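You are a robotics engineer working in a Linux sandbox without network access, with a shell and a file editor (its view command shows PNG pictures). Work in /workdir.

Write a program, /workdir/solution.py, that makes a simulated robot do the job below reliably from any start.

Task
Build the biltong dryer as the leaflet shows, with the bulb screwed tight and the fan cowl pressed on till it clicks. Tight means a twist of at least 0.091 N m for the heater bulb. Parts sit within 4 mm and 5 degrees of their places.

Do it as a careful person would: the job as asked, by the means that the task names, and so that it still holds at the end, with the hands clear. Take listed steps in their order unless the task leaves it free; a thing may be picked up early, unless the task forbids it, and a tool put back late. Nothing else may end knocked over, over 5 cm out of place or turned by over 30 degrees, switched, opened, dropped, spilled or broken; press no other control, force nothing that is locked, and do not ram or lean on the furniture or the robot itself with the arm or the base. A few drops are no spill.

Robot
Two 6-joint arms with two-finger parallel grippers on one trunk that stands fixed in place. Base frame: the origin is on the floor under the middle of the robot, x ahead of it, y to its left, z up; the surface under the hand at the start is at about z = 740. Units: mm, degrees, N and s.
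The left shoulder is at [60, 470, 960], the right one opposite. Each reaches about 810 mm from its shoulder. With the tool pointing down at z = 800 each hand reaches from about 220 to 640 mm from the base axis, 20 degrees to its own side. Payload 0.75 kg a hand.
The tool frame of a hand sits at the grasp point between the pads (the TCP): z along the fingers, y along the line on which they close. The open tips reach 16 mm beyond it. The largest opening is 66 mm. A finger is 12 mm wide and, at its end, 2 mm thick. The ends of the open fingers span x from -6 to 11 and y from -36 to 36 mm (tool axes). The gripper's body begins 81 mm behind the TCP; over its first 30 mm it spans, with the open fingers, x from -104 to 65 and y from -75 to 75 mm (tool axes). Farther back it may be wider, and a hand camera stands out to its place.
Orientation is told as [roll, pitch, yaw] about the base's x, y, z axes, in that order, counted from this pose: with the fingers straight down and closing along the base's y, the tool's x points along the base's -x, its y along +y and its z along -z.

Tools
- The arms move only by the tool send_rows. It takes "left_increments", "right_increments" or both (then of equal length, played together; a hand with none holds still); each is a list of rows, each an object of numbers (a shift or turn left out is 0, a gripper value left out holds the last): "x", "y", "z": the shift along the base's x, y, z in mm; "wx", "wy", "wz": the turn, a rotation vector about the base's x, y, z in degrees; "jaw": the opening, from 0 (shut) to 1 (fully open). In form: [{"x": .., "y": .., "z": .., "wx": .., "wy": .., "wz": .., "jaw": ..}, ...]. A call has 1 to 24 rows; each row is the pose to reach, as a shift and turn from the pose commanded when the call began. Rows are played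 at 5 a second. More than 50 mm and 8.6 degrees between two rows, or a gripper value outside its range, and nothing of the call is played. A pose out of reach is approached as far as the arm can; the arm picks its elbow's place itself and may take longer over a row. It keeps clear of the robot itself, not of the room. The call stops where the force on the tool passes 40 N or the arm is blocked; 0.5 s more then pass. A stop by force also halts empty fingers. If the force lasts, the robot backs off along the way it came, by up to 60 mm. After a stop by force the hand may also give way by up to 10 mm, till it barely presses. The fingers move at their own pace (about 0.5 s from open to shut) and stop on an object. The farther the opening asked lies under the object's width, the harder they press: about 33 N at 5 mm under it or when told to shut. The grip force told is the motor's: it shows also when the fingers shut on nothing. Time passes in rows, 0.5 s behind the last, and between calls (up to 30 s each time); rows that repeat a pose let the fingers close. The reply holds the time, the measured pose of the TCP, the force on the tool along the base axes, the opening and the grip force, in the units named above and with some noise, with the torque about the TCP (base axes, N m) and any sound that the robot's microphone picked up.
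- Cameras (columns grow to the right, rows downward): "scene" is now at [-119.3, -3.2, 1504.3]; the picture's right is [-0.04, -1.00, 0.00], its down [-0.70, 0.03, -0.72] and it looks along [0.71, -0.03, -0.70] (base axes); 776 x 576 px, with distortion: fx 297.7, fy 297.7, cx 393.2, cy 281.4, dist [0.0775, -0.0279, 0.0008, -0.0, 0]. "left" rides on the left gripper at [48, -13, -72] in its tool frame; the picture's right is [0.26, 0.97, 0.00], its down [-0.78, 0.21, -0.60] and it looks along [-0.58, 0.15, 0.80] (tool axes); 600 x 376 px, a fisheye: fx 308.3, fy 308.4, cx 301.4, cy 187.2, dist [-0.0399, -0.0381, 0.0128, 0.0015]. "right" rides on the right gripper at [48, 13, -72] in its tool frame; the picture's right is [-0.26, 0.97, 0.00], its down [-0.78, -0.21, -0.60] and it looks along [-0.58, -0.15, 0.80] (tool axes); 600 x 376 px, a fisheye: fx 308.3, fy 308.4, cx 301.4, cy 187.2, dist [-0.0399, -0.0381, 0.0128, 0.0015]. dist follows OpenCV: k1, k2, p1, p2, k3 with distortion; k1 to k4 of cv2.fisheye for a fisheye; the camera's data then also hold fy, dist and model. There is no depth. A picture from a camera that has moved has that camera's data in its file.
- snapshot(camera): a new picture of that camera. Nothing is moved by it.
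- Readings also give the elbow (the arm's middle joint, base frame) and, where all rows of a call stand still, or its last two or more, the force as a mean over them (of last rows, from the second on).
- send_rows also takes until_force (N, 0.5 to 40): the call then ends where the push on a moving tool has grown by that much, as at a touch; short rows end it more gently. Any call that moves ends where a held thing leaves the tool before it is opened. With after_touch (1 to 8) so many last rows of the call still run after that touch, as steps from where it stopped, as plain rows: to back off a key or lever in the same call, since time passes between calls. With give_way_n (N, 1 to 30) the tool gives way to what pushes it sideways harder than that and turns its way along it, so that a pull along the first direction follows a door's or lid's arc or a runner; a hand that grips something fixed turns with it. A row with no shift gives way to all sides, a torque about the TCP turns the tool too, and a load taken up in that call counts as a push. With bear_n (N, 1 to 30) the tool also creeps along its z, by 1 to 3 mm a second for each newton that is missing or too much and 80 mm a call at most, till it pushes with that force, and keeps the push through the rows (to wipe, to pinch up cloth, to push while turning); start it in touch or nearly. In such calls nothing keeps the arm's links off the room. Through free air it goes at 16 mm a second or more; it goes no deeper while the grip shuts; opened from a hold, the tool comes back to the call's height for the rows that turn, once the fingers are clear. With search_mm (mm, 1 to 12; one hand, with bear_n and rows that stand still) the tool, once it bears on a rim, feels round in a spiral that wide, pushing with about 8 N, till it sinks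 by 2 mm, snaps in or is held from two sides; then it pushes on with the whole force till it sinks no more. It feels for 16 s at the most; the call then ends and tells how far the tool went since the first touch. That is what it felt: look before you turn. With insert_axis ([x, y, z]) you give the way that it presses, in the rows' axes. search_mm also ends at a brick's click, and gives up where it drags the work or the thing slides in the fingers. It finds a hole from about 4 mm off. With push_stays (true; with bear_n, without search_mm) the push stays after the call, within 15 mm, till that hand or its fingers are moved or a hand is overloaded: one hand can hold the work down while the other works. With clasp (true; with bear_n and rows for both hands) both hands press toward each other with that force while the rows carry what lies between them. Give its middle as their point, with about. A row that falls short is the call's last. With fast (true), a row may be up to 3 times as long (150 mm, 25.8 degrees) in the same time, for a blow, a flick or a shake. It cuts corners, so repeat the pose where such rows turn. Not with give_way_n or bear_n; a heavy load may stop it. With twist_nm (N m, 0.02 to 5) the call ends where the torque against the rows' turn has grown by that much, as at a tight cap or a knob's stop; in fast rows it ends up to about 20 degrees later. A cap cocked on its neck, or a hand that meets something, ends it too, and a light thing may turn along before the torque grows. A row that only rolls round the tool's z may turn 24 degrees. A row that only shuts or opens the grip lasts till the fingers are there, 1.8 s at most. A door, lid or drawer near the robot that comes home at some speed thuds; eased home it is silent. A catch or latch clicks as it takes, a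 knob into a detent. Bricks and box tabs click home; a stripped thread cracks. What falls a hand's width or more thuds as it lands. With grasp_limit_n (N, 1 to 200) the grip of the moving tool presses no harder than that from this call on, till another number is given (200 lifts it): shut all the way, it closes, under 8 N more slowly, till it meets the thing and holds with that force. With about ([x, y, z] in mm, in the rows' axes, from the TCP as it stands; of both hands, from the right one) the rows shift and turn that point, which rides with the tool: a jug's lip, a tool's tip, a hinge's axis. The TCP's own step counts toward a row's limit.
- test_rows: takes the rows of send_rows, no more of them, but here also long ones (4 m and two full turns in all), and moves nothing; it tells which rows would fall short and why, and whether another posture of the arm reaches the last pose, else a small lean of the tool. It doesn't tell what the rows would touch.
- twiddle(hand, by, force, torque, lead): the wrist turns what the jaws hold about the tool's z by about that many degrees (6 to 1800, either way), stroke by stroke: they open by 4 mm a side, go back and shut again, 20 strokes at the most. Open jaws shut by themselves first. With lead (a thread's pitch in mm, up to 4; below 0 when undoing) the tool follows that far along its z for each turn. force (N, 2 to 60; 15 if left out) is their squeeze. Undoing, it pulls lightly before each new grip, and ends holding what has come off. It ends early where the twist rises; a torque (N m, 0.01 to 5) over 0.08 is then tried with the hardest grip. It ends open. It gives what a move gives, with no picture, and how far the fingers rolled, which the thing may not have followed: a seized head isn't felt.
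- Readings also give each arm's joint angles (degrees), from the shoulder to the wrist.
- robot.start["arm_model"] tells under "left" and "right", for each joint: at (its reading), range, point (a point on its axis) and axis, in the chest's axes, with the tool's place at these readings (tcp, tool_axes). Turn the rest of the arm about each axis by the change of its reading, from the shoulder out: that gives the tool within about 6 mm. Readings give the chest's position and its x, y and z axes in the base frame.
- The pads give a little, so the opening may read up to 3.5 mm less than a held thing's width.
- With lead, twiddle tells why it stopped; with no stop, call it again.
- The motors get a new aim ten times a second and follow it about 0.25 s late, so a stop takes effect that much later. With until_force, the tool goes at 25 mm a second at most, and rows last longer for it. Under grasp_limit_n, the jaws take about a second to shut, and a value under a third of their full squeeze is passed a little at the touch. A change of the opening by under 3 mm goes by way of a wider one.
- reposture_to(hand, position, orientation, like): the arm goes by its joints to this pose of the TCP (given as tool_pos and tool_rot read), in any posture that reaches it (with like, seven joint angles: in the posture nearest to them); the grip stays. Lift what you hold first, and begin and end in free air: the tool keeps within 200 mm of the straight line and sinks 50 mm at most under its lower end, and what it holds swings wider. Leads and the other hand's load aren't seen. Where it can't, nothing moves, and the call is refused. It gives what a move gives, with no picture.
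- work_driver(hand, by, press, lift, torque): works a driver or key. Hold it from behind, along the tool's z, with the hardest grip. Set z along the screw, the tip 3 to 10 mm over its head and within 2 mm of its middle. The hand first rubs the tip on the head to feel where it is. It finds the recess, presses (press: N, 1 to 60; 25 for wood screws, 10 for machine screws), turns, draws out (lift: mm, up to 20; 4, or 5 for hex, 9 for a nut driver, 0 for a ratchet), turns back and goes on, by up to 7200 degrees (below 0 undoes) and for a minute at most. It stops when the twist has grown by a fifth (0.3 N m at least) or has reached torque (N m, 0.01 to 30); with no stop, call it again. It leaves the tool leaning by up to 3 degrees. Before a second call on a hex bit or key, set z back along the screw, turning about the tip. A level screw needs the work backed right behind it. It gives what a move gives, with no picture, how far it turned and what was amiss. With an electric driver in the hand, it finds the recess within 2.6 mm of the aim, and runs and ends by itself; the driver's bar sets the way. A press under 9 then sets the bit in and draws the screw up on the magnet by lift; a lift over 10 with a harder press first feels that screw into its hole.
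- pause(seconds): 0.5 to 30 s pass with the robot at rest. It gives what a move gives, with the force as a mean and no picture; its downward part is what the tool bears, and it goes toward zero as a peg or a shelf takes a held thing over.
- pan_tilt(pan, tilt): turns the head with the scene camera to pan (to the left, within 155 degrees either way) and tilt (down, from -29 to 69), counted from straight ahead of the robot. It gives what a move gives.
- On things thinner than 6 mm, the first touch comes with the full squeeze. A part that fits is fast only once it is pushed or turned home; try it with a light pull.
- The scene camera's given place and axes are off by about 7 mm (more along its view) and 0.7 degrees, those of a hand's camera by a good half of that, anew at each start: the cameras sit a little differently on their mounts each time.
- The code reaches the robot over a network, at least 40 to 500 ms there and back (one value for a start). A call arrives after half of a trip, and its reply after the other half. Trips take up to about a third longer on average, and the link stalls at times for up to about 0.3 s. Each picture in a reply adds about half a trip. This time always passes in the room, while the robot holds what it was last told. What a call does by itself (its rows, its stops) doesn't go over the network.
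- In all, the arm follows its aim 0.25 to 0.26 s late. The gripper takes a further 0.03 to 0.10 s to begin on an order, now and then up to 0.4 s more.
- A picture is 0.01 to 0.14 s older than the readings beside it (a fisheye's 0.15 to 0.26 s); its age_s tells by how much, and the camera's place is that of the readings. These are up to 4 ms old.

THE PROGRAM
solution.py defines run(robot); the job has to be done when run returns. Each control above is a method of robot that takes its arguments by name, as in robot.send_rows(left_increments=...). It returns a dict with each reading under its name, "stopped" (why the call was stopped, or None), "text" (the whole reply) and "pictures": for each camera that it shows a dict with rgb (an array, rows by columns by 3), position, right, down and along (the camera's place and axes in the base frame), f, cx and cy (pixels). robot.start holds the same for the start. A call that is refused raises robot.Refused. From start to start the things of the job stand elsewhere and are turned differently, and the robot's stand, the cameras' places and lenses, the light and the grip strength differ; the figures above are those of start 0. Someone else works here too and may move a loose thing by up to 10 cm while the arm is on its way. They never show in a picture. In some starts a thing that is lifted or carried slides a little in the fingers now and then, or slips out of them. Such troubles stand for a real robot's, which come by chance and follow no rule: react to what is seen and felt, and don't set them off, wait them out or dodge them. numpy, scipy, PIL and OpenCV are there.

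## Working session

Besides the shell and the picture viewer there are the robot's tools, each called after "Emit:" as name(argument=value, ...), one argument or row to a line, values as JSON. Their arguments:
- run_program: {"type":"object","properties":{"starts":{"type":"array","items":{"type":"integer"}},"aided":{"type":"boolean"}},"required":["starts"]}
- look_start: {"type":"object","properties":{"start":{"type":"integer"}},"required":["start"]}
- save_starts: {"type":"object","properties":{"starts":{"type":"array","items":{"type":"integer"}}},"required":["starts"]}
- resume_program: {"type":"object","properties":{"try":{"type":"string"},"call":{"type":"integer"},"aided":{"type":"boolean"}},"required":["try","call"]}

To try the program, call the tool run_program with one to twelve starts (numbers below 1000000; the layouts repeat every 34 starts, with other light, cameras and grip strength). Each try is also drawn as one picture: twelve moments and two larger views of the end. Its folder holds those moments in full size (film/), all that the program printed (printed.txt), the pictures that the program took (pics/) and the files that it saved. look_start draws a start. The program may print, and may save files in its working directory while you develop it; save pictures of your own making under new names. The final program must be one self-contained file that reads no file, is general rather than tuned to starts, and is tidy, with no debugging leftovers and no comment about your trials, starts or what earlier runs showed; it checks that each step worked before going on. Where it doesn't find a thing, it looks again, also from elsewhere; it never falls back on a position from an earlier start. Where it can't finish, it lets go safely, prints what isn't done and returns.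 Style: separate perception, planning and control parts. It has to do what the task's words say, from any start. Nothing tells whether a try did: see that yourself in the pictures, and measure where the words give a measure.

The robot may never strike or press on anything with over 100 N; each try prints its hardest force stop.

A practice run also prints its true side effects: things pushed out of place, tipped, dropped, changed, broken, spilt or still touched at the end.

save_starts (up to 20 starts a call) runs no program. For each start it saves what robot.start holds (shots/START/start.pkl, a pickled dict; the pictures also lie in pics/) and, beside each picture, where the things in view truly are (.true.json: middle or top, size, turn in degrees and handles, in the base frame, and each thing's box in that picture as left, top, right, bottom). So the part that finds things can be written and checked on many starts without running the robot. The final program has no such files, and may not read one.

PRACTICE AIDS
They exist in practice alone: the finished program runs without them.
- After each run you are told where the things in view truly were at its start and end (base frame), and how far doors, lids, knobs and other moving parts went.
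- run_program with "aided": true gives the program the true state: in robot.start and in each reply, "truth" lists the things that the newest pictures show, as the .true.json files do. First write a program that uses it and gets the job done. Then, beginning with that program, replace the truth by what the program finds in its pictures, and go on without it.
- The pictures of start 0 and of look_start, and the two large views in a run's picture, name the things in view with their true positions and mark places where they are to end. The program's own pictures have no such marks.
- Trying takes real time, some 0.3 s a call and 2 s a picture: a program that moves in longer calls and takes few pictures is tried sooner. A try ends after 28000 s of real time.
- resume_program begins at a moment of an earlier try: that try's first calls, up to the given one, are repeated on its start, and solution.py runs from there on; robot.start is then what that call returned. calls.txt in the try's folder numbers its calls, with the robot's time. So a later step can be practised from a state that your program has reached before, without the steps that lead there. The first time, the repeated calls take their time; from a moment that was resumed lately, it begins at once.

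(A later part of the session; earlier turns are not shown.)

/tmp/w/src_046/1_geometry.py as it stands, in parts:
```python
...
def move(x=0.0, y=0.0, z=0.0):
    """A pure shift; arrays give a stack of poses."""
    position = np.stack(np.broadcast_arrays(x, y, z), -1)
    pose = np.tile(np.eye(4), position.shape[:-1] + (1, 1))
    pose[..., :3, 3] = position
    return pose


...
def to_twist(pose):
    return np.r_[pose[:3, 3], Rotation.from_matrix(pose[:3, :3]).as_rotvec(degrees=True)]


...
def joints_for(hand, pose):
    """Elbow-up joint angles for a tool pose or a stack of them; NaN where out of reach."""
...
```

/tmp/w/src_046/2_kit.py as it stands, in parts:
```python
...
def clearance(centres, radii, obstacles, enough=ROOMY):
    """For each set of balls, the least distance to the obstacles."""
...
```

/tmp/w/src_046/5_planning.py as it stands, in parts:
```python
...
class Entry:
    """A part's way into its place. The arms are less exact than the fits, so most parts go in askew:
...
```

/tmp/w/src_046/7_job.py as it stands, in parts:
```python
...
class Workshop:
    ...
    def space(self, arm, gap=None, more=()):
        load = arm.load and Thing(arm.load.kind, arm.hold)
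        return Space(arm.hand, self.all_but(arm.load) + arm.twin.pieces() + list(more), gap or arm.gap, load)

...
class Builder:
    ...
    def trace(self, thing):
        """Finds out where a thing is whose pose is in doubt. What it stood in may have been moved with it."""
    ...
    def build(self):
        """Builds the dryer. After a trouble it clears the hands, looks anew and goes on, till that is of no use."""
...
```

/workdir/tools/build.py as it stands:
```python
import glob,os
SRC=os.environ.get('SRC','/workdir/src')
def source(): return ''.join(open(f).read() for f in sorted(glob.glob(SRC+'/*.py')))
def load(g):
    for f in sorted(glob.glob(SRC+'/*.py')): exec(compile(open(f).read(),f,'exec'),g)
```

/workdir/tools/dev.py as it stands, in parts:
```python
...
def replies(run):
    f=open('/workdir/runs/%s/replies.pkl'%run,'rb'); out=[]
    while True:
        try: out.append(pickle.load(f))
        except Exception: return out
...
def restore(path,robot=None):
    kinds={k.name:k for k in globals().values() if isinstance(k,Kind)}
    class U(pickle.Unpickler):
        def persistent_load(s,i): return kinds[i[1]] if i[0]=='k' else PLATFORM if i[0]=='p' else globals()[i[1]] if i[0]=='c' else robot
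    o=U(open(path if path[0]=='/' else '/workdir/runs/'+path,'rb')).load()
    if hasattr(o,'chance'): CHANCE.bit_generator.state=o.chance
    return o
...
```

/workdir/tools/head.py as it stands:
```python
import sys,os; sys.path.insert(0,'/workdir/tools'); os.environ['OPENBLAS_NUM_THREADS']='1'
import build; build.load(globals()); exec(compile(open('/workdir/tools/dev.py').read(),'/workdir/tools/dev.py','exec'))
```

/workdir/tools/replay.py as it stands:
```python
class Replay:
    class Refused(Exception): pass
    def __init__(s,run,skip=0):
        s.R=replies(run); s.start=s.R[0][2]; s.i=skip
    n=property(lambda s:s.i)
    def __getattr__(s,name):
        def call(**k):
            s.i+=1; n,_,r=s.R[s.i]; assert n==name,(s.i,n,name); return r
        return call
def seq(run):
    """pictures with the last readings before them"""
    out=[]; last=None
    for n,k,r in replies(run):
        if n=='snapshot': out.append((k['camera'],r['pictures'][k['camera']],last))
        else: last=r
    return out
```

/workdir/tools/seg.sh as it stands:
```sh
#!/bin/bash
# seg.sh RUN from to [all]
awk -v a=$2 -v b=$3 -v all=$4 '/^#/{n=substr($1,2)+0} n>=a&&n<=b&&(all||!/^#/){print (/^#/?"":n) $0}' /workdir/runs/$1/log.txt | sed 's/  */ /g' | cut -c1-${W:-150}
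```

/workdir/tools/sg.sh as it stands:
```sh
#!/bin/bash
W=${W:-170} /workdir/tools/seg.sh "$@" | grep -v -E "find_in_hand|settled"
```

View /workdir/runs/046_start136/film.png

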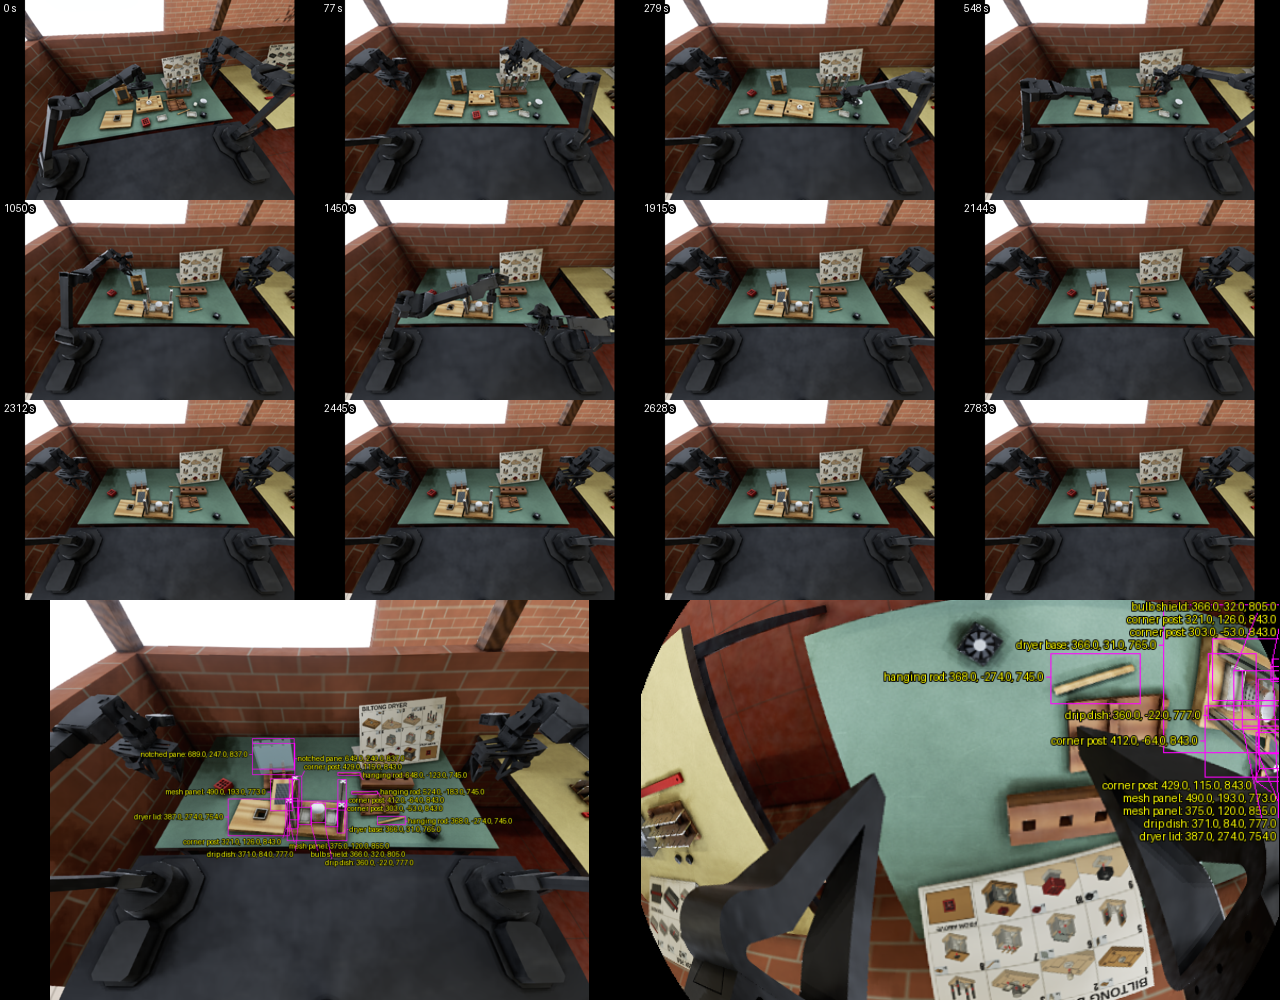

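```bash
cd /workdir; W=170 tools/sg.sh 046_start136 490 520 all | grep "^#"; grep -n "^#536\|^#537\|^#556\|^#557" runs/046_start136/log.txt; cat src/6_control.py
```

```text
#490 send l 16 cpu0.1 t1127.3 [422.9, 210.1, 956.3] F [-15.7, 8.8, -4.3] gap 66.1 
#491 send l 16 cpu0.0 t1131.2 [552.5, 279.7, 933.4] F [6.6, -0.3, -1.2] gap 66.1 
#492 snapshot cpu0.0 {'camera': 'left'}
#493 send l 2 cpu0.0 t1132.8 [552.5, 279.8, 933.5] F [-0.9, -0.2, -1.7] gap 17.4 
#494 send l 14 cpu0.0 t1136.3 [559.5, 230.0, 896.6] F [-3.1, 1.0, -1.0] gap 17.4 
#495 send l 2 cpu0.0 t1137.5 [559.6, 229.9, 896.6] F [7.1, 0.1, -1.4] gap 2.8 
#496 send l 14 cpu0.0 t1141.0 [561.4, 230.6, 953.0] F [10.1, -0.9, -1.0] gap 2.8 
#497 send l 20 cpu1.0 t1146.6 [391.4, 248.8, 1044.2] F [19.0, -7.4, 2.7] gap 2.8 
#498 send l 20 cpu0.0 t1151.2 [468.3, 227.6, 1083.5] F [-15.1, 15.1, -9.5] gap 2.8 
#499 send l 20 cpu0.0 t1155.8 [340.1, -66.2, 1122.0] F [-0.7, 9.0, -5.5] gap 2.8 
#500 send r 14 cpu0.5 t1159.8 [411.3, -279.3, 1105.7] F [-14.3, -6.6, -9.6] gap 65.3 
#501 send r 13 cpu0.0 t1163.0 [429.2, -159.7, 1085.3] F [0.3, 0.2, -1.1] gap 65.3 
#502 snapshot cpu0.0 {'camera': 'right'}
#503 snapshot cpu0.0 {'camera': 'left'}
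#504 send l 13 cpu0.6 t1167.3 [350.1, -78.6, 1109.4] F [-4.6, 17.3, -10.5] gap 2.8 
#505 snapshot cpu0.0 {'camera': 'right'}
#506 snapshot cpu0.0 {'camera': 'left'}
#507 send r 19 cpu0.1 t1172.2 [331.2, -181.2, 1084.6] F [11.7, 6.0, 4.5] gap 65.3 
#508 send r 18 cpu0.0 t1176.5 [249.2, -269.5, 928.9] F [2.9, 3.4, 0.8] gap 65.3 
#509 snapshot cpu0.0 {'camera': 'right'}
#510 send l 16 cpu1.1 t1181.7 [351.1, -79.5, 1073.7] F [5.5, -21.3, 6.8] gap 2.8 
#511 send l 23 cpu0.1 t1187.0 [332.4, -72.7, 1075.1] F [-3.6, 25.6, -7.8] gap 2.8 
#512 send l 23 cpu0.0 t1192.5 [339.6, -67.5, 1071.4] F [5.9, -29.5, 4.3] gap 2.8 
#513 send l 23 cpu0.0 t1197.7 [340.0, -69.2, 1046.1] F [2.9, -16.9, 4.0] gap 2.8 
#514 snapshot cpu0.0 {'camera': 'right'}
#515 snapshot cpu0.0 {'camera': 'left'}
#516 send l 23 cpu1.0 t1204.5 [339.7, -73.4, 941.8] F [4.1, -19.0, 6.6] gap 2.8 
#517 send l 18 cpu0.1 t1208.8 [341.1, -70.6, 1065.1] F [-1.2, 4.9, -9.2] gap 2.8 
#518 send l 18 cpu0.0 t1213.2 [341.8, -64.8, 1122.8] F [-4.8, 26.4, -11.4] gap 2.8 
#519 snapshot cpu0.0 {'camera': 'right'}
#520 snapshot cpu0.0 {'camera': 'left'}
1073:#536 send l 23 cpu0.8 t1262.9 [338.7, -73.6, 941.9] F [1.7, -4.6, 4.0] gap 2.8   
1074:#537 send l 18 cpu0.1 t1267.2 [339.6, -69.6, 1064.1] F [0.3, 1.8, -10.6] gap 2.8   
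1130:#556 send l 22 cpu0.9 t1321.3 [339.2, -73.4, 942.2] F [1.4, -9.4, 5.0] gap 2.8   
1131:#557 send l 18 cpu0.1 t1325.6 [340.5, -70.1, 1065.5] F [-0.6, 1.6, -10.6] gap 2.8   


# ======================================================================================
# Control
# ======================================================================================

ROW_KEYS = ("x", "y", "z", "wx", "wy", "wz")
ROWS_A_SECOND, MOST_ROWS = 5, 24
FINE = np.array([0.5, 0.5, 1.5, 0.8, 0.8, 0.6])
COARSE = np.array([1.2, 1.2, 1.8, 0.8, 0.8, 0.8])
SIDEWAYS = np.array([0.7, 0.7, 4, 1.5, 1.5, 0.8])
SOFTNESS = np.array([0, 0.22, 0.15, 0.58, 0.33, 0])  # degrees for each N m


def sag_and_friction(hand, joints, mass):
    """How far each soft joint hangs below its command, and how far it can be off that without moving."""
    _, upper, _, fore, wrist, tool = link_poses(hand, joints)
    torque = np.zeros(6)
    for kg, link, along, bearers in ((0.65, upper, 208, 2), (0.47, fore, 180, 3), (0.64, wrist, 117, 6), (mass, tool, 25, 6)):
        rises = jacobian(hand, joints, (link @ move(z=along))[:3, 3])[2]
        torque[:bearers] -= kg * 9.81e-3 * np.degrees(rises[:bearers])
    return (SOFTNESS * torque + [0, 0.18, -0.04, 0, 0, 0],
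            [0, 0.12, 0.075, 0.12, 0.17, 0] * np.abs(torque) + [0.14, 0.46, 0.22, 0.12, 0.2, 0.2])


def fell_short(reply):
    return bool(reply["stopped"]) or "out of reach" in reply["text"]


class Arm:
    """One arm: what it reads, what it holds, and the moves that it can make. Postures and poses are true ones."""

    def __init__(self, robot, hand):
        self.robot, self.hand = robot, hand
        self.calibration = Calibration(hand)
        self.twin = self.load = self.hold = self.held_gap = self.origin = self.refuge = self.command = None
        self.push, self.in_command, self.heard_click = 0.0, False, False
        self._note(robot.start)

    @property
    def joints(self):
        return self.reading + self.calibration.offsets

    @property
    def tool(self):
        return tool_pose(self.hand, self.joints)

    def pieces(self):
        return arm_pieces(self.hand, self.joints, self.gap)

    def _note(self, reply):
        pose = move(*reply[f"{self.hand}_tool_pos"])
        pose[:3, :3] = Rotation.from_euler("xyz", reply[f"{self.hand}_tool_rot"], degrees=True).as_matrix()
        self.reading = joints_for(self.hand, pose @ FINGERS_DOWN)
        self.gap = reply[f"{self.hand}_finger_gap"]
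        self.heard_click |= any(sound in reply["text"] for sound in ("heard: snap", "click"))
        if self.twin and fell_short(reply):
            self.lose_command()
            self.twin.lose_command()
        if self.load and self.gap < max(self.held_gap - 6, self.held_gap / 3):
            lost, self.load = self.load, None
            lost.pose = self.origin
            raise Trouble(f"the {lost.kind.name} slipped out of the fingers", lost)
        if self.load:
            self.load.pose = self.tool @ self.hold
        return reply

    def _aim(self, joints):
        """The joint angles to command so that the arm rests in a posture with its push, and the friction there."""
        sag, friction = sag_and_friction(self.hand, joints, self.load.kind.mass if self.load else 0)
        if self.push:
            foot = (tool_pose(self.hand, joints) @ (self.hold if self.load else PINCH))[:3, 3]
            sag = sag + SOFTNESS * self.push * np.degrees(jacobian(self.hand, joints, foot)[2]) / 1000
        return joints - self.calibration.offsets - sag, friction

    def _commands(self, postures, lead=0.0):
        """Poses to command so that the joints pass through the postures, each ahead by the joints' friction."""
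        last = self.joints
        for joints in postures:
            aim, friction = self._aim(joints)
            lead, last = np.clip(lead + 4 * (joints - last), -friction, friction), joints
            yield tool_pose(self.hand, aim + lead)

    def _resting_command(self, joints):
        return tool_pose(self.hand, self._aim(joints)[0])

    def lose_command(self):
        """At the start and after a move that fell short, both arms rest without a push, under commands that aren't told."""
        self.push, self.in_command = 0.0, False
        self.command = self._resting_command(self.joints)

    def take_command(self):
        """Rows count from the commanded pose. This sets it, and the arm stays where it is."""
        angles = Rotation.from_matrix((self.command @ FINGERS_DOWN)[:3, :3]).as_euler("xyz", degrees=True)
        with contextlib.suppress(self.robot.Refused):
            reply = self.robot.reposture_to(hand=self.hand, position=self.command[:3, 3].tolist(), orientation=angles.tolist())
            self.in_command = True
            self._note(reply)

    def play(self, commands, gap=None, **options):
        """Sends poses as rows, in as many calls as it takes. Returns the last reply."""
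        poses = []
        for last, pose in itertools.pairwise([self.command, *commands]):
            step = difference(pose, last)
            count = 1 + int(max(norm(step[:3]) / 48, norm(step[3:]) / 8.3))
            poses += [displaced(last, step * (i + 1) / count) for i in range(count)]
        jaw = {} if gap is None else {"jaw": float(np.clip(gap / WIDEST_GAP, 0, 1))}
        for batch in np.array_split(poses, -(-len(poses) // MOST_ROWS)):
            rows = [dict(zip(ROW_KEYS, difference(pose, self.command).tolist()), **jaw) for pose in batch]
            reply = self.robot.send_rows(**{f"{self.hand}_increments": rows}, **options)
            self.command = batch[-1]
            if fell_short(self._note(reply)):
                break
        return reply

    def follow(self, path, speed=170.0, gap=None, push=0.0):
        """Goes through the postures, pressing down with so many newtons, and comes to rest at the last."""
        if not self.in_command:
            self.take_command()
        postures, self.push = [self.joints], push
        for start, goal in itertools.pairwise([self.joints, *path[1:]]):
            postures += list(np.linspace(start, goal, 2 + int(way_length(start, goal) * ROWS_A_SECOND / speed))[1:])
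        postures[-1:] = [postures[-1] + share * (postures[-2] - postures[-1]) for share in (0.4, 0.1, 0, 0, 0)]
        reply = self.play([*self._commands(postures, 4 * (postures[2] - postures[0])), self._resting_command(postures[-1])], gap)
        if fell_short(reply):
            raise Trouble(f"the {self.hand} arm was stopped on its way")

    def glide(self, tool, speed=80.0, gap=None):
        self.follow(straight_path(self.hand, self.tool, tool), speed, gap)

    def settle(self, goal, offset=np.eye(4), tolerance=FINE):
        """Nudges the joints till a frame on the tool is at the goal. The sticky shoulder is spared small steps."""
        for _ in range(8):
            frame = self.tool @ offset
            error = difference(goal, frame) / tolerance
            if np.abs(error).max() < 1:
                break
            slopes = jacobian(self.hand, self.joints, frame[:3, 3]) / tolerance[:, None]
            step = np.linalg.solve(slopes.T @ slopes + 0.5 * np.eye(6), slopes.T @ error)
            if abs(step[1]) < 0.2:
                step = np.linalg.solve(slopes.T @ slopes + np.diag([0.5, 1e6, 0.5, 0.5, 0.5, 0.5]), slopes.T @ error)
            self.play([*self._commands([self.joints + step] * 2), self._resting_command(self.joints + step)])

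    def set_gap(self, gap):
        if abs(min(gap, WIDEST_GAP) - self.gap) > 1.5:
            self.play([self.command] * 2, gap)

    def grip(self, thing, width):
        """Shuts the fingers on a thing, which they centre and square between them."""
        self.set_gap(0)
        if not max(width - 5, width / 5) < self.gap < width + (7 if thing.kind in PANELS else 3):
            self.set_gap(max(width, self.gap) + OPEN_TO_TAKE)
            raise Trouble(f"the fingers missed the {thing.kind.name}", thing)
        self.load, self.origin, self.hold, self.held_gap = thing, thing.pose, inv(self.tool) @ thing.pose, min(self.gap, width)

    def release(self):
        """Lets what the load stands on take its weight, and opens the fingers a little."""
        self.load, self.push = None, 0.0
        self.play([self._resting_command(self.joints)] * 2)
        self.set_gap(self.gap + 1 + OPEN_TO_LEAVE)

    def carry(self, poses, speed, push=0.0):
        """Takes the load through poses that lie close together."""
        tools = [self.tool, *(poses @ inv(self.hold))]
        self.follow([self.joints] + [joints for a, b in itertools.pairwise(tools)
                                     for joints in straight_path(self.hand, a, b)[1:]], speed, push=push)

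    def screw(self, angles, torque):
        """Turns the tool clockwise about its axis under a light push. Returns whether the torque stopped it."""
        self.push = 1.5
        start = self._resting_command(self.joints)
        self.play([start] * 2)
        stopped = self.play(start @ turn(Z, angles), twist_nm=torque)["stopped"]
        self.release()
        return stopped

    def press(self, tool):
        """Presses down harder and harder till a click is heard, and eases off again."""
        posture = joints_for(self.hand, tool)
        for push in (4, 10, 16, 22, 28, 33, 37):
            self.follow([self.joints, posture], push=push)
            if self.heard_click:
                break
        self.follow([self.joints, posture], push=push / 2)
```

```bash
cd /workdir; grep -n "CHECKPOINT\|TROUBLE\|TAKE mesh" runs/046_start145/log.txt | cut -c1-120 | sed -n 14,26p; cat tools/dump2.py; cat tools/ov.py
```

```text
1106:CHECKPOINT 701 post
1200:CHECKPOINT 753 post
1285:CHECKPOINT 786 post
1286:TAKE mesh panel [547.3 439.9 836.1] yaw -95.5 lean 0.0 [] left tilt 0 roll 0
1373:CHECKPOINT 821 mesh panel
1374:TAKE mesh panel [507.5 443.7 836.1] yaw -95.5 lean 0.0 [] left tilt 52 roll 0
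1524:TROUBLE the mesh panel doesn't go in
1681:TROUBLE the mesh panel doesn't go in
1832:TROUBLE the mesh panel doesn't go in
1854:TAKE mesh panel [507.4 440.  835.7] yaw -95.2 lean 0.1 [] left tilt 52 roll 0
1924:CHECKPOINT 1036 mesh panel
2007:CHECKPOINT 1066 notched pane
2093:CHECKPOINT 1099 notched pane
# dump2.py RUN FROMTAG TOKIND : replays part of a run (SRC=its sources) and dumps the arguments of relate
exec(open('/workdir/tools/head.py').read())
import re
RUN=sys.argv[1]
exec(open('/workdir/tools/trace.py').read()); exec(open('/workdir/tools/replay.py').read())
os.makedirs('/tmp/w/d/'+RUN,exist_ok=True); os.chdir('/tmp/w/d/'+RUN)
shot=lambda *a:None; ck=lambda *a:None
cks=re.findall(r'CHECKPOINT (\d+) (.*)',open('/workdir/runs/%s/log.txt'%RUN).read())
n=[int(a) for a,b in cks if b.startswith(sys.argv[2])][-1]; last=[int(a) for a,b in cks if b.startswith(sys.argv[3])][0]
class Spy(Replay): pass
rp=Spy(RUN,n); del rp.R[last:]
b=restore('%s/ck%d.pkl'%(RUN,n),rp)
def dumping(name):
    f=globals()[name]
    def g(*a):
        who=sys._getframe(1).f_code.co_name
        with open('%04d_%s_%s.pkl'%(rp.n,name,who),'wb') as o: _P(o).dump(a)
        return f(*a)
    globals()[name]=g
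dumping('relate')
try: b.build()
except (IndexError,AssertionError) as e: print(RUN,n,rp.n,last,repr(e))
# ov.py zoom RUN:call ... -> view/a.png (overlays nearest before the call)
import cv2,glob,sys,numpy as np
z=float(sys.argv[1]); ims=[]
for a in sys.argv[2:]:
    r,c=a.split(':'); fs=[f for f in sorted(glob.glob('/workdir/runs/%s/o_*.jpg'%r.replace('_','_start'))) if int(f.split('o_')[-1][:4])<=int(c)]
    print(fs[-1]); im=cv2.imread(fs[-1]); ims+=[im[:,i:i+1200] for i in range(0,im.shape[1],1200)]
n=2 if len(ims)<=6 else 3
while len(ims)%n: ims.append(ims[0]*0)
cv2.imwrite('/workdir/view/a.png',cv2.resize(np.vstack([np.hstack(ims[i:i+n]) for i in range(0,len(ims),n)]),None,fx=z,fy=z,interpolation=cv2.INTER_AREA))
```

```bash
cd /tmp/w/t1; cat /workdir/tools/replay.py; cat > rp.py <<'E'
exec(open('/workdir/tools/head.py').read())
RUN=sys.argv[1]; n=int(sys.argv[2]); last=int(sys.argv[3])
exec(open('/workdir/tools/trace.py').read()); exec(open('/workdir/tools/replay.py').read())
shot=lambda *a:None; ck=lambda *a:None
class Spy(Replay): pass
rp=Spy(RUN,n); del rp.R[last:]
b=restore('%s/ck%d.pkl'%(RUN,n),rp)
_lr=lowest_release
def lowest_release(space,tool):
    h=np.arange(0,30,3); print('room',space.clearance(np.nan_to_num(joints_for(space.hand, move(z=h) @ tool)), 10).round(1)); r=_lr(space,tool); print('stop',r); return r
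_ri=Entry.rise
def ri(s,o): r=_ri(s,o); print('rise',r,to_twist(o).round(1)); return r
Entry.rise=ri
try: b.build()
except (IndexError,AssertionError) as e: print(RUN,n,rp.n,last,repr(e))
E
(python rp.py 046_start136 488 520 2>&1 | tail -5 &  python rp.py 046_start145 821 856 2>&1 | tail -5; wait); cd /workdir;  W=170 tools/sg.sh 046_start145 985 1036 all | grep -v "post_top\|snapshot" | cut -c1-130| head -60
```

```text
class Replay:
    class Refused(Exception): pass
    def __init__(s,run,skip=0):
        s.R=replies(run); s.start=s.R[0][2]; s.i=skip
    n=property(lambda s:s.i)
    def __getattr__(s,name):
        def call(**k):
            s.i+=1; n,_,r=s.R[s.i]; assert n==name,(s.i,n,name); return r
        return call
def seq(run):
    """pictures with the last readings before them"""
    out=[]; last=None
    for n,k,r in replies(run):
        if n=='snapshot': out.append((k['camera'],r['pictures'][k['camera']],last))
        else: last=r
    return out
room [-0.2 -0.   1.   2.6  4.8  7.2  9.7 10.  10.  10. ]
stop 0
rise 9.567505416751905 [-4.9  3.6  8.8  0.7  0.9 -0.3]
046_start145 821 856 856 IndexError('list index out of range')
room [-1.  -0.9 -0.3  1.3  3.3  5.7  8.3 10.  10.  10. ]
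stop 0
rise 11.763443601645518 [-5.3  2.6 10.8  0.5  1.2 -0.4]
046_start136 488 520 520 IndexError('list index out of range')
#985 send l 21 cpu0.6 t2325.8 [351.9, -4.0, 938.9] F [2.0, -8.8, 9.1] gap 3.3 
#986 send l 16 cpu0.0 t2329.7 [351.9, -5.5, 1054.0] F [1.0, -0.7, -9.3] gap 3.3 
#987 send l 16 cpu0.0 t2333.7 [352.3, -4.4, 1112.2] F [0.4, 3.5, -3.6] gap 3.3 
987TROUBLE the mesh panel doesn't go in
#988 send r 13 cpu0.0 t2337.1 [382.7, -347.1, 1078.5] F [14.0, 5.2, 5.1] gap 65.6 
#989 send r 12 cpu0.0 t2340.2 [298.2, -443.1, 1074.2] F [3.6, 0.5, 2.7] gap 65.6 
#990 repo r 0 cpu0.0 t2341.1 [298.2, -443.2, 1074.1] F [4.3, 2.0, 2.4] gap 65.6 
#991 send l 13 cpu0.1 t2344.5 [473.9, 282.6, 1115.1] F [14.1, -16.5, 2.3] gap 3.3 
#992 send l 12 cpu0.0 t2347.7 [506.2, 430.1, 964.3] F [-5.8, 4.1, -4.4] gap 3.3 
993 put_down mesh :0.82(64) (-0.8 0.3 0 -0.2 -1.3 0.1)
#994 send l 3 cpu0.1 t2349.4 [506.7, 431.6, 967.4] F [-2.4, 0.2, -1.4] gap 3.3 
#995 send l 3 cpu0.0 t2350.7 [506.8, 431.6, 965.5] F [-7.1, 4.1, -2.9] gap 3.3 
#996 send l 13 cpu0.0 t2354.1 [506.9, 429.7, 913.4] F [-3.7, 2.9, -2.1] gap 3.3 
#997 send l 8 cpu0.0 t2356.4 [508.0, 429.8, 908.2] F [0.9, -1.0, 2.4] gap 3.3 
#998 send l 2 cpu0.0 t2357.5 [508.1, 429.8, 908.3] F [-3.7, 2.2, -0.7] gap 3.3 
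#999 send l 2 cpu0.0 t2358.8 [508.2, 429.7, 908.4] F [-2.7, 1.7, -0.5] gap 11.4 
#1000 send l 14 cpu0.0 t2362.4 [502.0, 378.8, 938.1] F [-7.5, 7.2, -3.0] gap 11.4 
#1001 send l 2 cpu0.0 t2363.9 [502.1, 378.7, 938.4] F [-4.0, 3.1, -1.6] gap 66.0 
1002 refine mesh :0.84(108) (0 -3.7 -0.2 0.1 0 0.2)
#1003 send l 24 cpu0.1 t2369.8 [300.8, 437.3, 1073.7] F [9.3, -1.4, 7.6] gap 66.0 
#1004 repo l 0 cpu0.0 t2370.8 [300.7, 437.4, 1073.6] F [2.0, -1.4, -3.4] gap 66.0 
1004TAKE mesh panel [507.4 440. 835.7] yaw -95.2 lean 0.1 [] left tilt 52 roll 0
#1005 send l 16 cpu0.9 t2375.6 [402.8, 440.9, 1044.8] F [-13.1, 4.2, -3.9] gap 66.0 
#1006 send l 15 cpu0.0 t2379.3 [503.0, 381.5, 950.9] F [-8.5, 6.9, -3.8] gap 66.0 
1007 refine mesh :0.89(50) (0 -0.9 -0.1 0 -0.1 0)
#1008 send l 2 cpu0.0 t2381.2 [503.0, 381.4, 951.2] F [0.4, 0.8, -1.7] gap 18.1 
#1009 send l 14 cpu0.0 t2384.8 [507.8, 430.2, 912.9] F [2.6, -1.6, -0.8] gap 18.1 
#1010 send l 2 cpu0.0 t2386.1 [507.9, 430.2, 912.9] F [6.4, -3.6, 0.3] gap 3.0 
#1011 send l 14 cpu0.0 t2389.7 [508.3, 430.1, 969.8] F [2.4, -2.5, -2.0] gap 3.0 
#1012 send l 24 cpu0.1 t2395.3 [353.2, 3.2, 1117.8] F [6.0, -18.1, 7.1] gap 3.0 
#1013 send r 24 cpu0.5 t2401.3 [445.8, -171.1, 1043.1] F [1.3, 0.4, -2.6] gap 65.6 
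1015 relate mesh :0.85(56)/0.92(132) base:0.00(0)/0.82(61) post:0.59(33)/0.91(60) post:0.00(0)/0.77(118) post:0.00(0)/0.83(26) pos
1015 SIGHT [ 1.1 -4.8 185.5 -0.4 -0.1 0.2]
#1016 send l 12 cpu0.6 t2405.7 [367.1, -8.7, 1106.9] F [5.8, -20.0, 7.9] gap 3.0 
#1017 send l 3 cpu0.0 t2407.0 [366.8, -9.7, 1104.3] F [7.2, -21.4, 7.5] gap 3.0 
#1018 send l 3 cpu0.0 t2408.4 [368.1, -8.2, 1108.8] F [1.6, -7.0, 1.3] gap 3.0 
#1021 send r 14 cpu0.1 t2412.7 [347.8, -120.3, 1023.3] F [14.9, 8.8, 2.1] gap 65.6 
#1022 send r 13 cpu0.0 t2416.0 [308.7, -175.9, 933.6] F [3.0, -0.7, -1.1] gap 65.6 
1023 relate mesh :0.87(56)/0.93(130)/0.94(111) base:0.00(0)/0.85(61)/0.82(46) post:0.43(3)/0.69(12)/0.87(43) post:0.00(0)/0.76(107
1023 SIGHT [-12.5 11.8 177.3 0.1 0.3 -9.2]
1023 SPAN [109.7 -0.4]
#1024 send l 16 cpu0.9 t2421.2 [367.4, -8.8, 1075.1] F [-0.2, 1.1, -3.5] gap 3.0 
#1025 send l 22 cpu0.1 t2426.5 [348.3, -6.9, 1075.5] F [-4.1, 22.0, -7.2] gap 3.0 
#1026 send l 21 cpu0.0 t2431.4 [353.8, 0.5, 1070.9] F [6.8, -27.6, 4.0] gap 3.0 
#1027 send l 21 cpu0.0 t2436.3 [354.5, 0.2, 1046.3] F [-0.9, 7.5, -4.7] gap 3.0 
1027 CARRIED [ 0.2 -0.2 115.3 0. -0.1 -0.1] dq [-0. -0.1 0.1 0.1 -0.1 -0.1]
1029 relate mesh :0.88(56)/0.77(103) base:0.00(0)/0.83(44) post:0.58(72)/0.25(8) post:0.33(2)/0.64(173) post:0.00(0)/0.69(89) post
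1029 SIGHT [ 1.2 0.2 114.7 0.1 -0.4 -0.4]
1029 SPAN [110.2 1.5]
#1030 send l 22 cpu0.7 t2442.8 [353.6, -0.6, 932.0] F [-2.0, 5.0, -1.2] gap 3.0 
1030INSERTED [ 0.6 1.6 -0.2 0.3 0.1 -0.2]
#1031 send l 2 cpu0.0 t2444.0 [353.6, -0.6, 931.9] F [-2.8, 8.1, -3.3] gap 3.0 
#1032 send l 2 cpu0.0 t2445.3 [353.7, -0.9, 932.1] F [1.5, -9.8, 1.1] gap 11.1 
#1033 send l 14 cpu0.0 t2448.9 [304.1, -10.3, 969.7] F [1.2, -6.6, -0.4] gap 11.1 
#1034 send l 2 cpu0.0 t2450.5 [304.1, -10.3, 969.9] F [-1.5, 8.2, -3.9] gap 66.0 
1036 relate mesh :0.53(15)/0.87(43) base:0.33(2)/0.82(34) post:0.88(118)/0.36(7) post:0.60(36)/0.67(113) post:0.76(66)/0.68(89) po
1036 find_seated mesh :0.63(15)/0.87(43) (-0.5 -0.3 -0.1 0 0 -0.1)
1036 LETGO [-0.4 -0.3 -0.1 0. -0. -0.1]
1036CHECK mesh panel [-0.5 -0.3 -0.1 0. -0. -0.1]
1036CHECKPOINT 1036 mesh panel
```

```bash
cd /workdir; W=150 tools/sg.sh 046_start164 514 540 | head -30; ls runs/046_start164/pics | tail -12; python - <<'E'
import cv2,glob,numpy as np
fs=sorted(glob.glob('/workdir/runs/046_start164/pics/*left.png'))[-3:]+[f for f in sorted(glob.glob('/workdir/runs/046_start136/pics/*left.png'))][-3:]
print(fs)
ims=[cv2.imread(f) for f in fs]
cv2.imwrite('/workdir/view/a.png',np.vstack([np.hstack(ims[i:i+2]) for i in (0,2,4)]))
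E
```

```text
515 relate notch:0.21(121)/0.43(57) base:0.92(48)/0.91(49) post:0.54(31)/0.42(8) post:0.00(0)/0.56(5) post:0.64(60)/0.90(148) post:0.75(12)/0.89(68) m
515 find_seated notch:0.18(121)/0.44(59) (-0.3 -0.2 0.8 0 -0.2 0)
515 LETGO [-0.4 0.1 0.9 0.2 -0.2 0.1]
515CHECK notched pane [-0.6 -0.2 0.9 0.2 -0.2 0.1]
515CHECKPOINT 515 notched pane
515TAKE notched pane [661.5 251.3 836.1] yaw -113.9 lean 0.0 [] left tilt 22 roll 21
518 refine notch:0.00(91) (0 0 0 0 0 0)
518TROUBLE the notched pane isn't where it was
530REFOUND panel rack [627.9 264.5 764. ] yaw -113.6 lean 0.0 []
537REFOUND notched pane [682.9 241.1 835. ] yaw -113.7 lean 0.1 []
537CHECK notched pane [322.2 97. -19.1 0.2 0.1 64.9]
537TROUBLE no grip takes the notched pane to its place
539TROUBLE no grip takes the notched pane to its place
577_scene.json
577_scene.png
579_left.json
579_left.png
582_left.json
582_left.png
585_scene.json
585_scene.png
588_left.json
588_left.png
590_left.json
590_left.png
['/workdir/runs/046_start164/pics/582_left.png', '/workdir/runs/046_start164/pics/588_left.png', '/workdir/runs/046_start164/pics/590_left.png', '/workdir/runs/046_start136/pics/977_left.png', '/workdir/runs/046_start136/pics/983_left.png', '/workdir/runs/046_start136/pics/986_left.png']
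```

View /workdir/view/a.png

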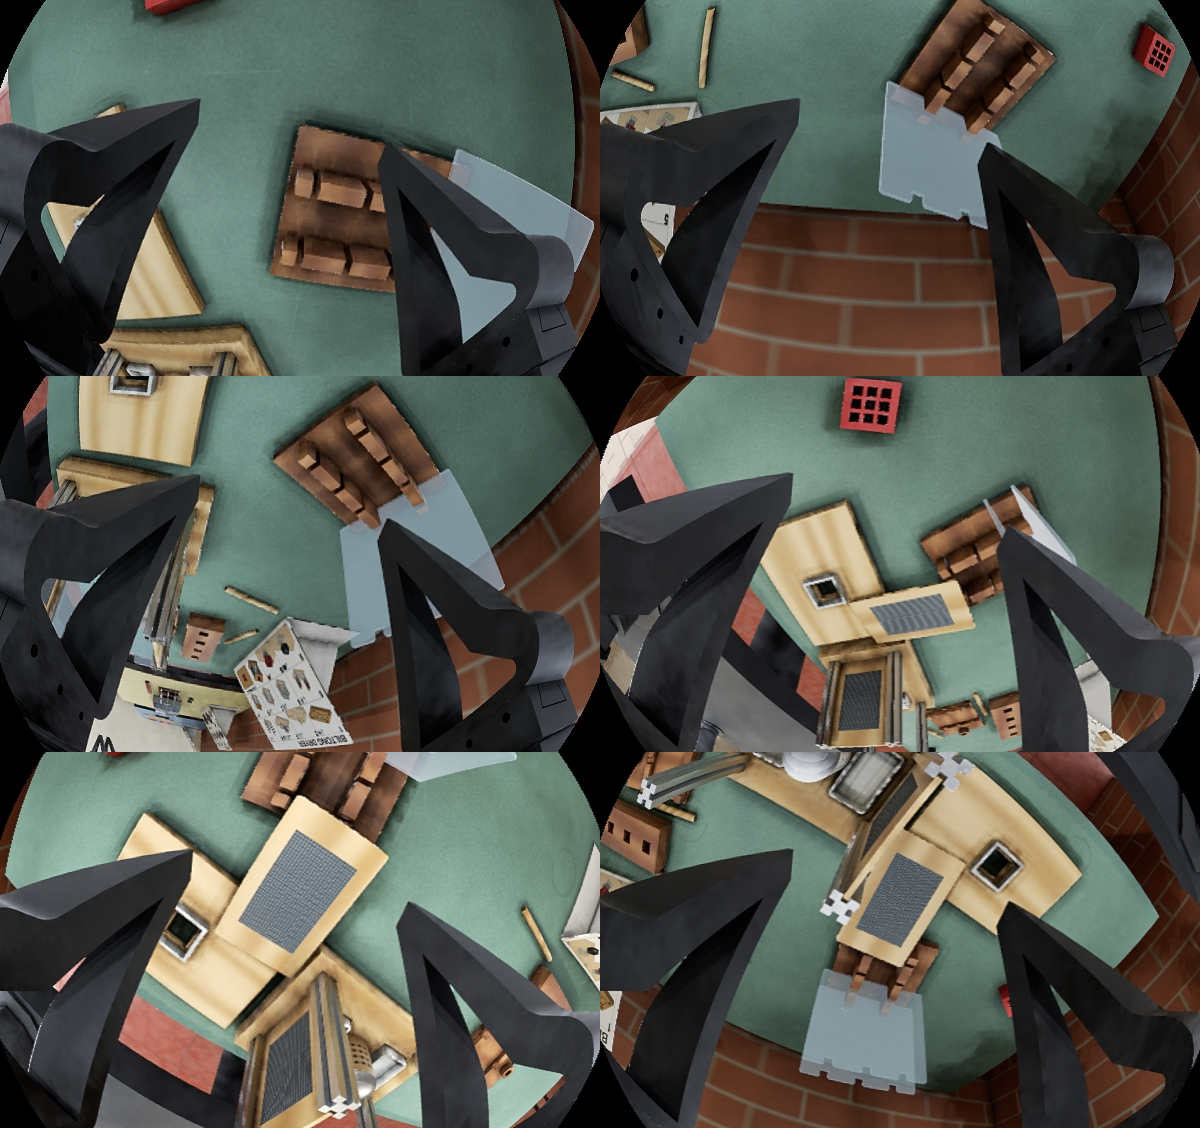

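```bash
cd /tmp/w/t1; cat > tr.py <<'E'
exec(open('/workdir/tools/head.py').read())
R=replies(sys.argv[1]); a,b=int(sys.argv[2]),int(sys.argv[3]); last={}
for i,(n,k,r) in enumerate(R[a:b],a):
    s=[(t['name'],t.get('middle') or t.get('top'),t.get('turn')) for t in r.get('truth',[]) if any(w in t['name'] for w in sys.argv[4:])]
    if s and s!=last: print(i,n,s); last=s
E
STDOUT=1 python tr.py 046_start164 400 531 "panel stand" 2>&1 | cut -c1-200 | tail -12; STDOUT=1 python tr.py 046_start164 480 521 "notched" 2>&1 | cut -c1-200 | tail -22; cd /workdir;  W=150 tools/sg.sh 046_start164 515 519 all | grep "^#"; ls runs/046_start164/ck*
```

```text
480 send_rows [('notched pane', None, None), ('notched pane', None, None)]
#515 snapshot cpu0.0 {'camera': 'left'}
#516 send r 23 cpu1.0 t1240.3 [300.1, -440.6, 1074.7] F [1.6, -0.5, -1.8] gap 65.9 
#517 send l 22 cpu0.1 t1245.5 [632.3, 256.1, 955.6] F [-6.7, 3.0, -3.9] gap 65.9 
#518 snapshot cpu0.0 {'camera': 'left'}
#519 repo r 0 cpu0.0 t1246.8 [300.0, -440.5, 1075.0] F [2.4, -0.2, 1.4] gap 65.9 
runs/046_start164/ck180.pkl
runs/046_start164/ck215.pkl
runs/046_start164/ck256.pkl
runs/046_start164/ck282.pkl
runs/046_start164/ck325.pkl
runs/046_start164/ck365.pkl
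runs/046_start164/ck398.pkl
runs/046_start164/ck41.pkl
runs/046_start164/ck426.pkl
runs/046_start164/ck457.pkl
runs/046_start164/ck486.pkl
runs/046_start164/ck515.pkl
runs/046_start164/ck72.pkl
runs/046_start164/ck96.pkl
```

```bash
cd /tmp/w/t1; cat > tr.py <<'E'
exec(open('/workdir/tools/head.py').read())
R=replies(sys.argv[1]); a,b=int(sys.argv[2]),int(sys.argv[3]); last={}
for i,(n,k,r) in enumerate(R[a:b],a):
    s=[[v for kk,v in t.items() if 'middle' in kk or 'turn' in kk] for t in r.get('truth',[]) if any(w in t['name'] for w in sys.argv[4:])]
    if s and s!=last: print(i,n,s); last=s
E
STDOUT=1 python tr.py 046_start164 480 531 "notched" 2>&1 | cut -c1-200 | tail -22
```

```text
480 send_rows [[], []]
```

```bash
cd /tmp/w/t1; sed -i "s/if 'middle' in kk or 'turn' in kk/if not any(w in kk for w in ('name','box','size','handle'))/" tr.py; STDOUT=1 python tr.py 046_start164 484 521 "notched" 2>&1 | cut -c1-250 | tail -22
```

```text
484 send_rows [[[621.0, 270.0, 837.0], -114.0, 0, [754.0, 919.0]], [[657.0, 254.0, 837.0], -114.0, 0, [754.0, 919.0]]]
493 send_rows [[[621.0, 270.0, 837.0], -114.0, 1, [754.0, 920.0]], [[661.0, 252.0, 837.0], -114.0, 2, [754.0, 920.0]]]
494 send_rows [[[632.0, 265.0, 893.0], -113.0, 13, [812.0, 974.0]], [[677.0, 244.0, 837.0], -113.0, 0, [754.0, 919.0]]]
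495 send_rows [[[580.0, 142.0, 1100.0], -129.0, 33, [1025.0, 1174.0]], [[677.0, 244.0, 837.0], -113.0, 0, [754.0, 919.0]]]
496 send_rows [[[362.0, 29.0, 1039.0], -178.0, 0, [957.0, 1122.0]], [[677.0, 244.0, 837.0], -113.0, 0, [754.0, 919.0]]]
497 send_rows [[[362.0, 29.0, 1041.0], -178.0, 0, [958.0, 1124.0]], [[677.0, 244.0, 837.0], -113.0, 0, [754.0, 919.0]]]
500 send_rows [[[373.0, 15.0, 1029.0], 176.0, 0, [946.0, 1112.0]], [[677.0, 244.0, 837.0], -113.0, 0, [754.0, 919.0]]]
501 send_rows [[[374.0, 16.0, 1031.0], 176.0, 0, [948.0, 1114.0]], [[677.0, 244.0, 837.0], -113.0, 0, [754.0, 919.0]]]
504 send_rows [[[374.0, 16.0, 997.0], 176.0, 0, [914.0, 1080.0]], [[677.0, 244.0, 837.0], -113.0, 0, [754.0, 919.0]]]
505 send_rows [[[355.0, 24.0, 996.0], 180.0, 0, [913.0, 1079.0]], [[677.0, 244.0, 837.0], -113.0, 0, [754.0, 919.0]]]
506 send_rows [[[362.0, 27.0, 969.0], -178.0, 0, [887.0, 1052.0]], [[677.0, 244.0, 837.0], -113.0, 0, [754.0, 919.0]]]
508 snapshot [[[362.0, 27.0, 969.0], -178.0, 0, [886.0, 1052.0]], [[677.0, 244.0, 837.0], -113.0, 0, [754.0, 919.0]]]
509 send_rows [[[362.0, 27.0, 855.0], -178.0, 0, [772.0, 938.0]], [[677.0, 244.0, 837.0], -113.0, 0, [754.0, 919.0]]]
```

```bash
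cd /workdir; W=125 tools/sg.sh 046_start145 100 330 | grep -v "CHECK\|put_down" | head -100
```

```text
110 refine bulb:0.96(101) (0.3 0 -0.6 0.3 0 0.5)
110TAKE base [588.5 165.5 763.9] yaw 82.7 lean 0.0 [] left tilt 37 roll 0
113 refine base:0.04(219) (5.2 -1.7 0.3 -0.2 -0.2 3.7)
113TROUBLE the base isn't where it was
126REFOUND base [681.6 134.6 763.7] yaw 82.9 lean 0.0 []
126TAKE base [681.6 134.6 763.7] yaw 82.9 lean 0.0 [] left tilt 37 roll 0
129 refine base:0.91(218) (-0.8 0 0.2 0.1 0.2 0)
133TROUBLE the base slipped out of the fingers
149REFOUND base [655.9 136.3 763.7] yaw 85.6 lean 0.0 []
149ASIDE lid [358.3 359.6 754. ] yaw -88.2 lean 0.0 []
149TAKE lid [358.3 359.6 754. ] yaw -88.2 lean 0.0 [] left tilt 14 roll 0
151 refine lid:0.98(244) (0.2 0.3 0.3 -0.1 0.1 -0.1)
164 refine lid:0.97(246) (1.2 0 -0.1 0 0 0)
164TAKE base [655.9 136.3 763.7] yaw 85.6 lean 0.0 [] left tilt 45 roll 0
167 refine base:0.90(203) (-0.3 -0.2 0.7 -0.1 0.1 0)
173 refine base:0.56(177) (2.7 -0.1 -1.9 0.1 0.8 -0.9)
174TROUBLE the base slipped out of the fingers
192REFOUND base [604.7 134.3 763.7] yaw 85.6 lean 0.0 []
192TAKE base [604.7 134.3 763.7] yaw 85.6 lean 0.0 [] left tilt 45 roll 0
195 refine base:0.90(228) (-0.4 -0.4 0.6 0 0.1 0.1)
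200 refine base:0.59(189) (0.8 0.1 -0.6 0 0.5 0.2)
202 refine base:0.61(186) (2.3 0.5 -2.1 -0.2 0.7 0)
203TROUBLE the base slipped out of the fingers
218REFOUND base [422.4 122.5 763.8] yaw 87.0 lean 0.0 []
218TAKE base [422.4 122.5 763.8] yaw 87.0 lean 0.0 [] left tilt 7 roll 0
221 refine base:0.96(186) (0.2 0 0.8 -0.1 0.2 0)
226 refine base:0.84(212) (-4.4 0.4 1.1 -0.2 -0.3 -6.8)
231 refine base:0.92(191) (0 -0.3 0.4 0 0 0.1)
231TAKE base [441.9 117.6 764. ] yaw 94.2 lean 0.0 [] left tilt 14 roll 0
234 refine base:0.90(205) (-0.9 0.5 0.4 0.1 0.1 -0.2)
239 refine base:0.77(172) (-7.2 -0.8 0.8 -0.1 -0.3 -11)
244 refine base:0.80(188) (0.7 0.4 0.3 0.1 0 0.2)
244TAKE base [461.6 117.9 764. ] yaw 100.5 lean 0.1 [] left tilt 14 roll 0
247 refine base:0.98(235) (0.6 -0.7 1.1 -0.2 0.1 0.1)
252 refine base:0.45(213) (1.5 0.5 0.2 -0.3 -0.5 -5.2)
257 refine base:0.89(192) (-0.8 0.1 0.4 0 0 -9.8)
257TAKE base [468.8 128.1 764. ] yaw 101.3 lean 0.0 [] left tilt 14 roll 0
260 refine base:0.92(241) (-0.4 0.2 0.5 0 0 0)
265 refine base:0.80(177) (-1.2 0.1 -0.6 0.4 0 -15)
270 refine base:0.86(202) (0.5 0.6 0.3 0 0 0)
270TAKE base [468.4 129.1 764. ] yaw 101.4 lean 0.0 [] left tilt 14 roll 0
272 refine base:0.94(229) (-0.2 -0.1 0.3 0 -0.1 -0.1)
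277 refine base:0.37(220) (-0.2 0.4 -1.2 0.3 0.6 -3.9)
279 refine base:0.39(218) (-4.9 0.9 -1.8 0.3 0.4 0)
284 refine base:0.32(225) (0.4 -0.3 0 0 0 -0.6)
284TROUBLE the base isn't where it was left
296REFOUND base [452.9 135.5 763.8] yaw 110.3 lean 0.0 []
296TAKE base [452.9 135.5 763.8] yaw 110.3 lean 0.0 [] left tilt 7 roll 0
299 refine base:0.95(188) (0 -0.5 0.9 0 0.1 0)
306 refine base:0.78(181) (0 -0.7 -0.9 0 0.7 0.4)
308 refine base:0.80(194) (-0.5 4.2 0.2 0.1 0.5 15)
313 refine base:0.80(193) (-0.2 0.6 0.3 0.1 0 -0.3)
313TAKE base [358.6 94.5 764. ] yaw 110.0 lean 0.1 [] left tilt 0 roll 0
315 refine base:0.93(188) (0.1 -0.7 1.1 -0.1 0.1 0.1)
328 refine base:0.82(204) (0.7 4.1 -0.3 0 0.1 12)
```

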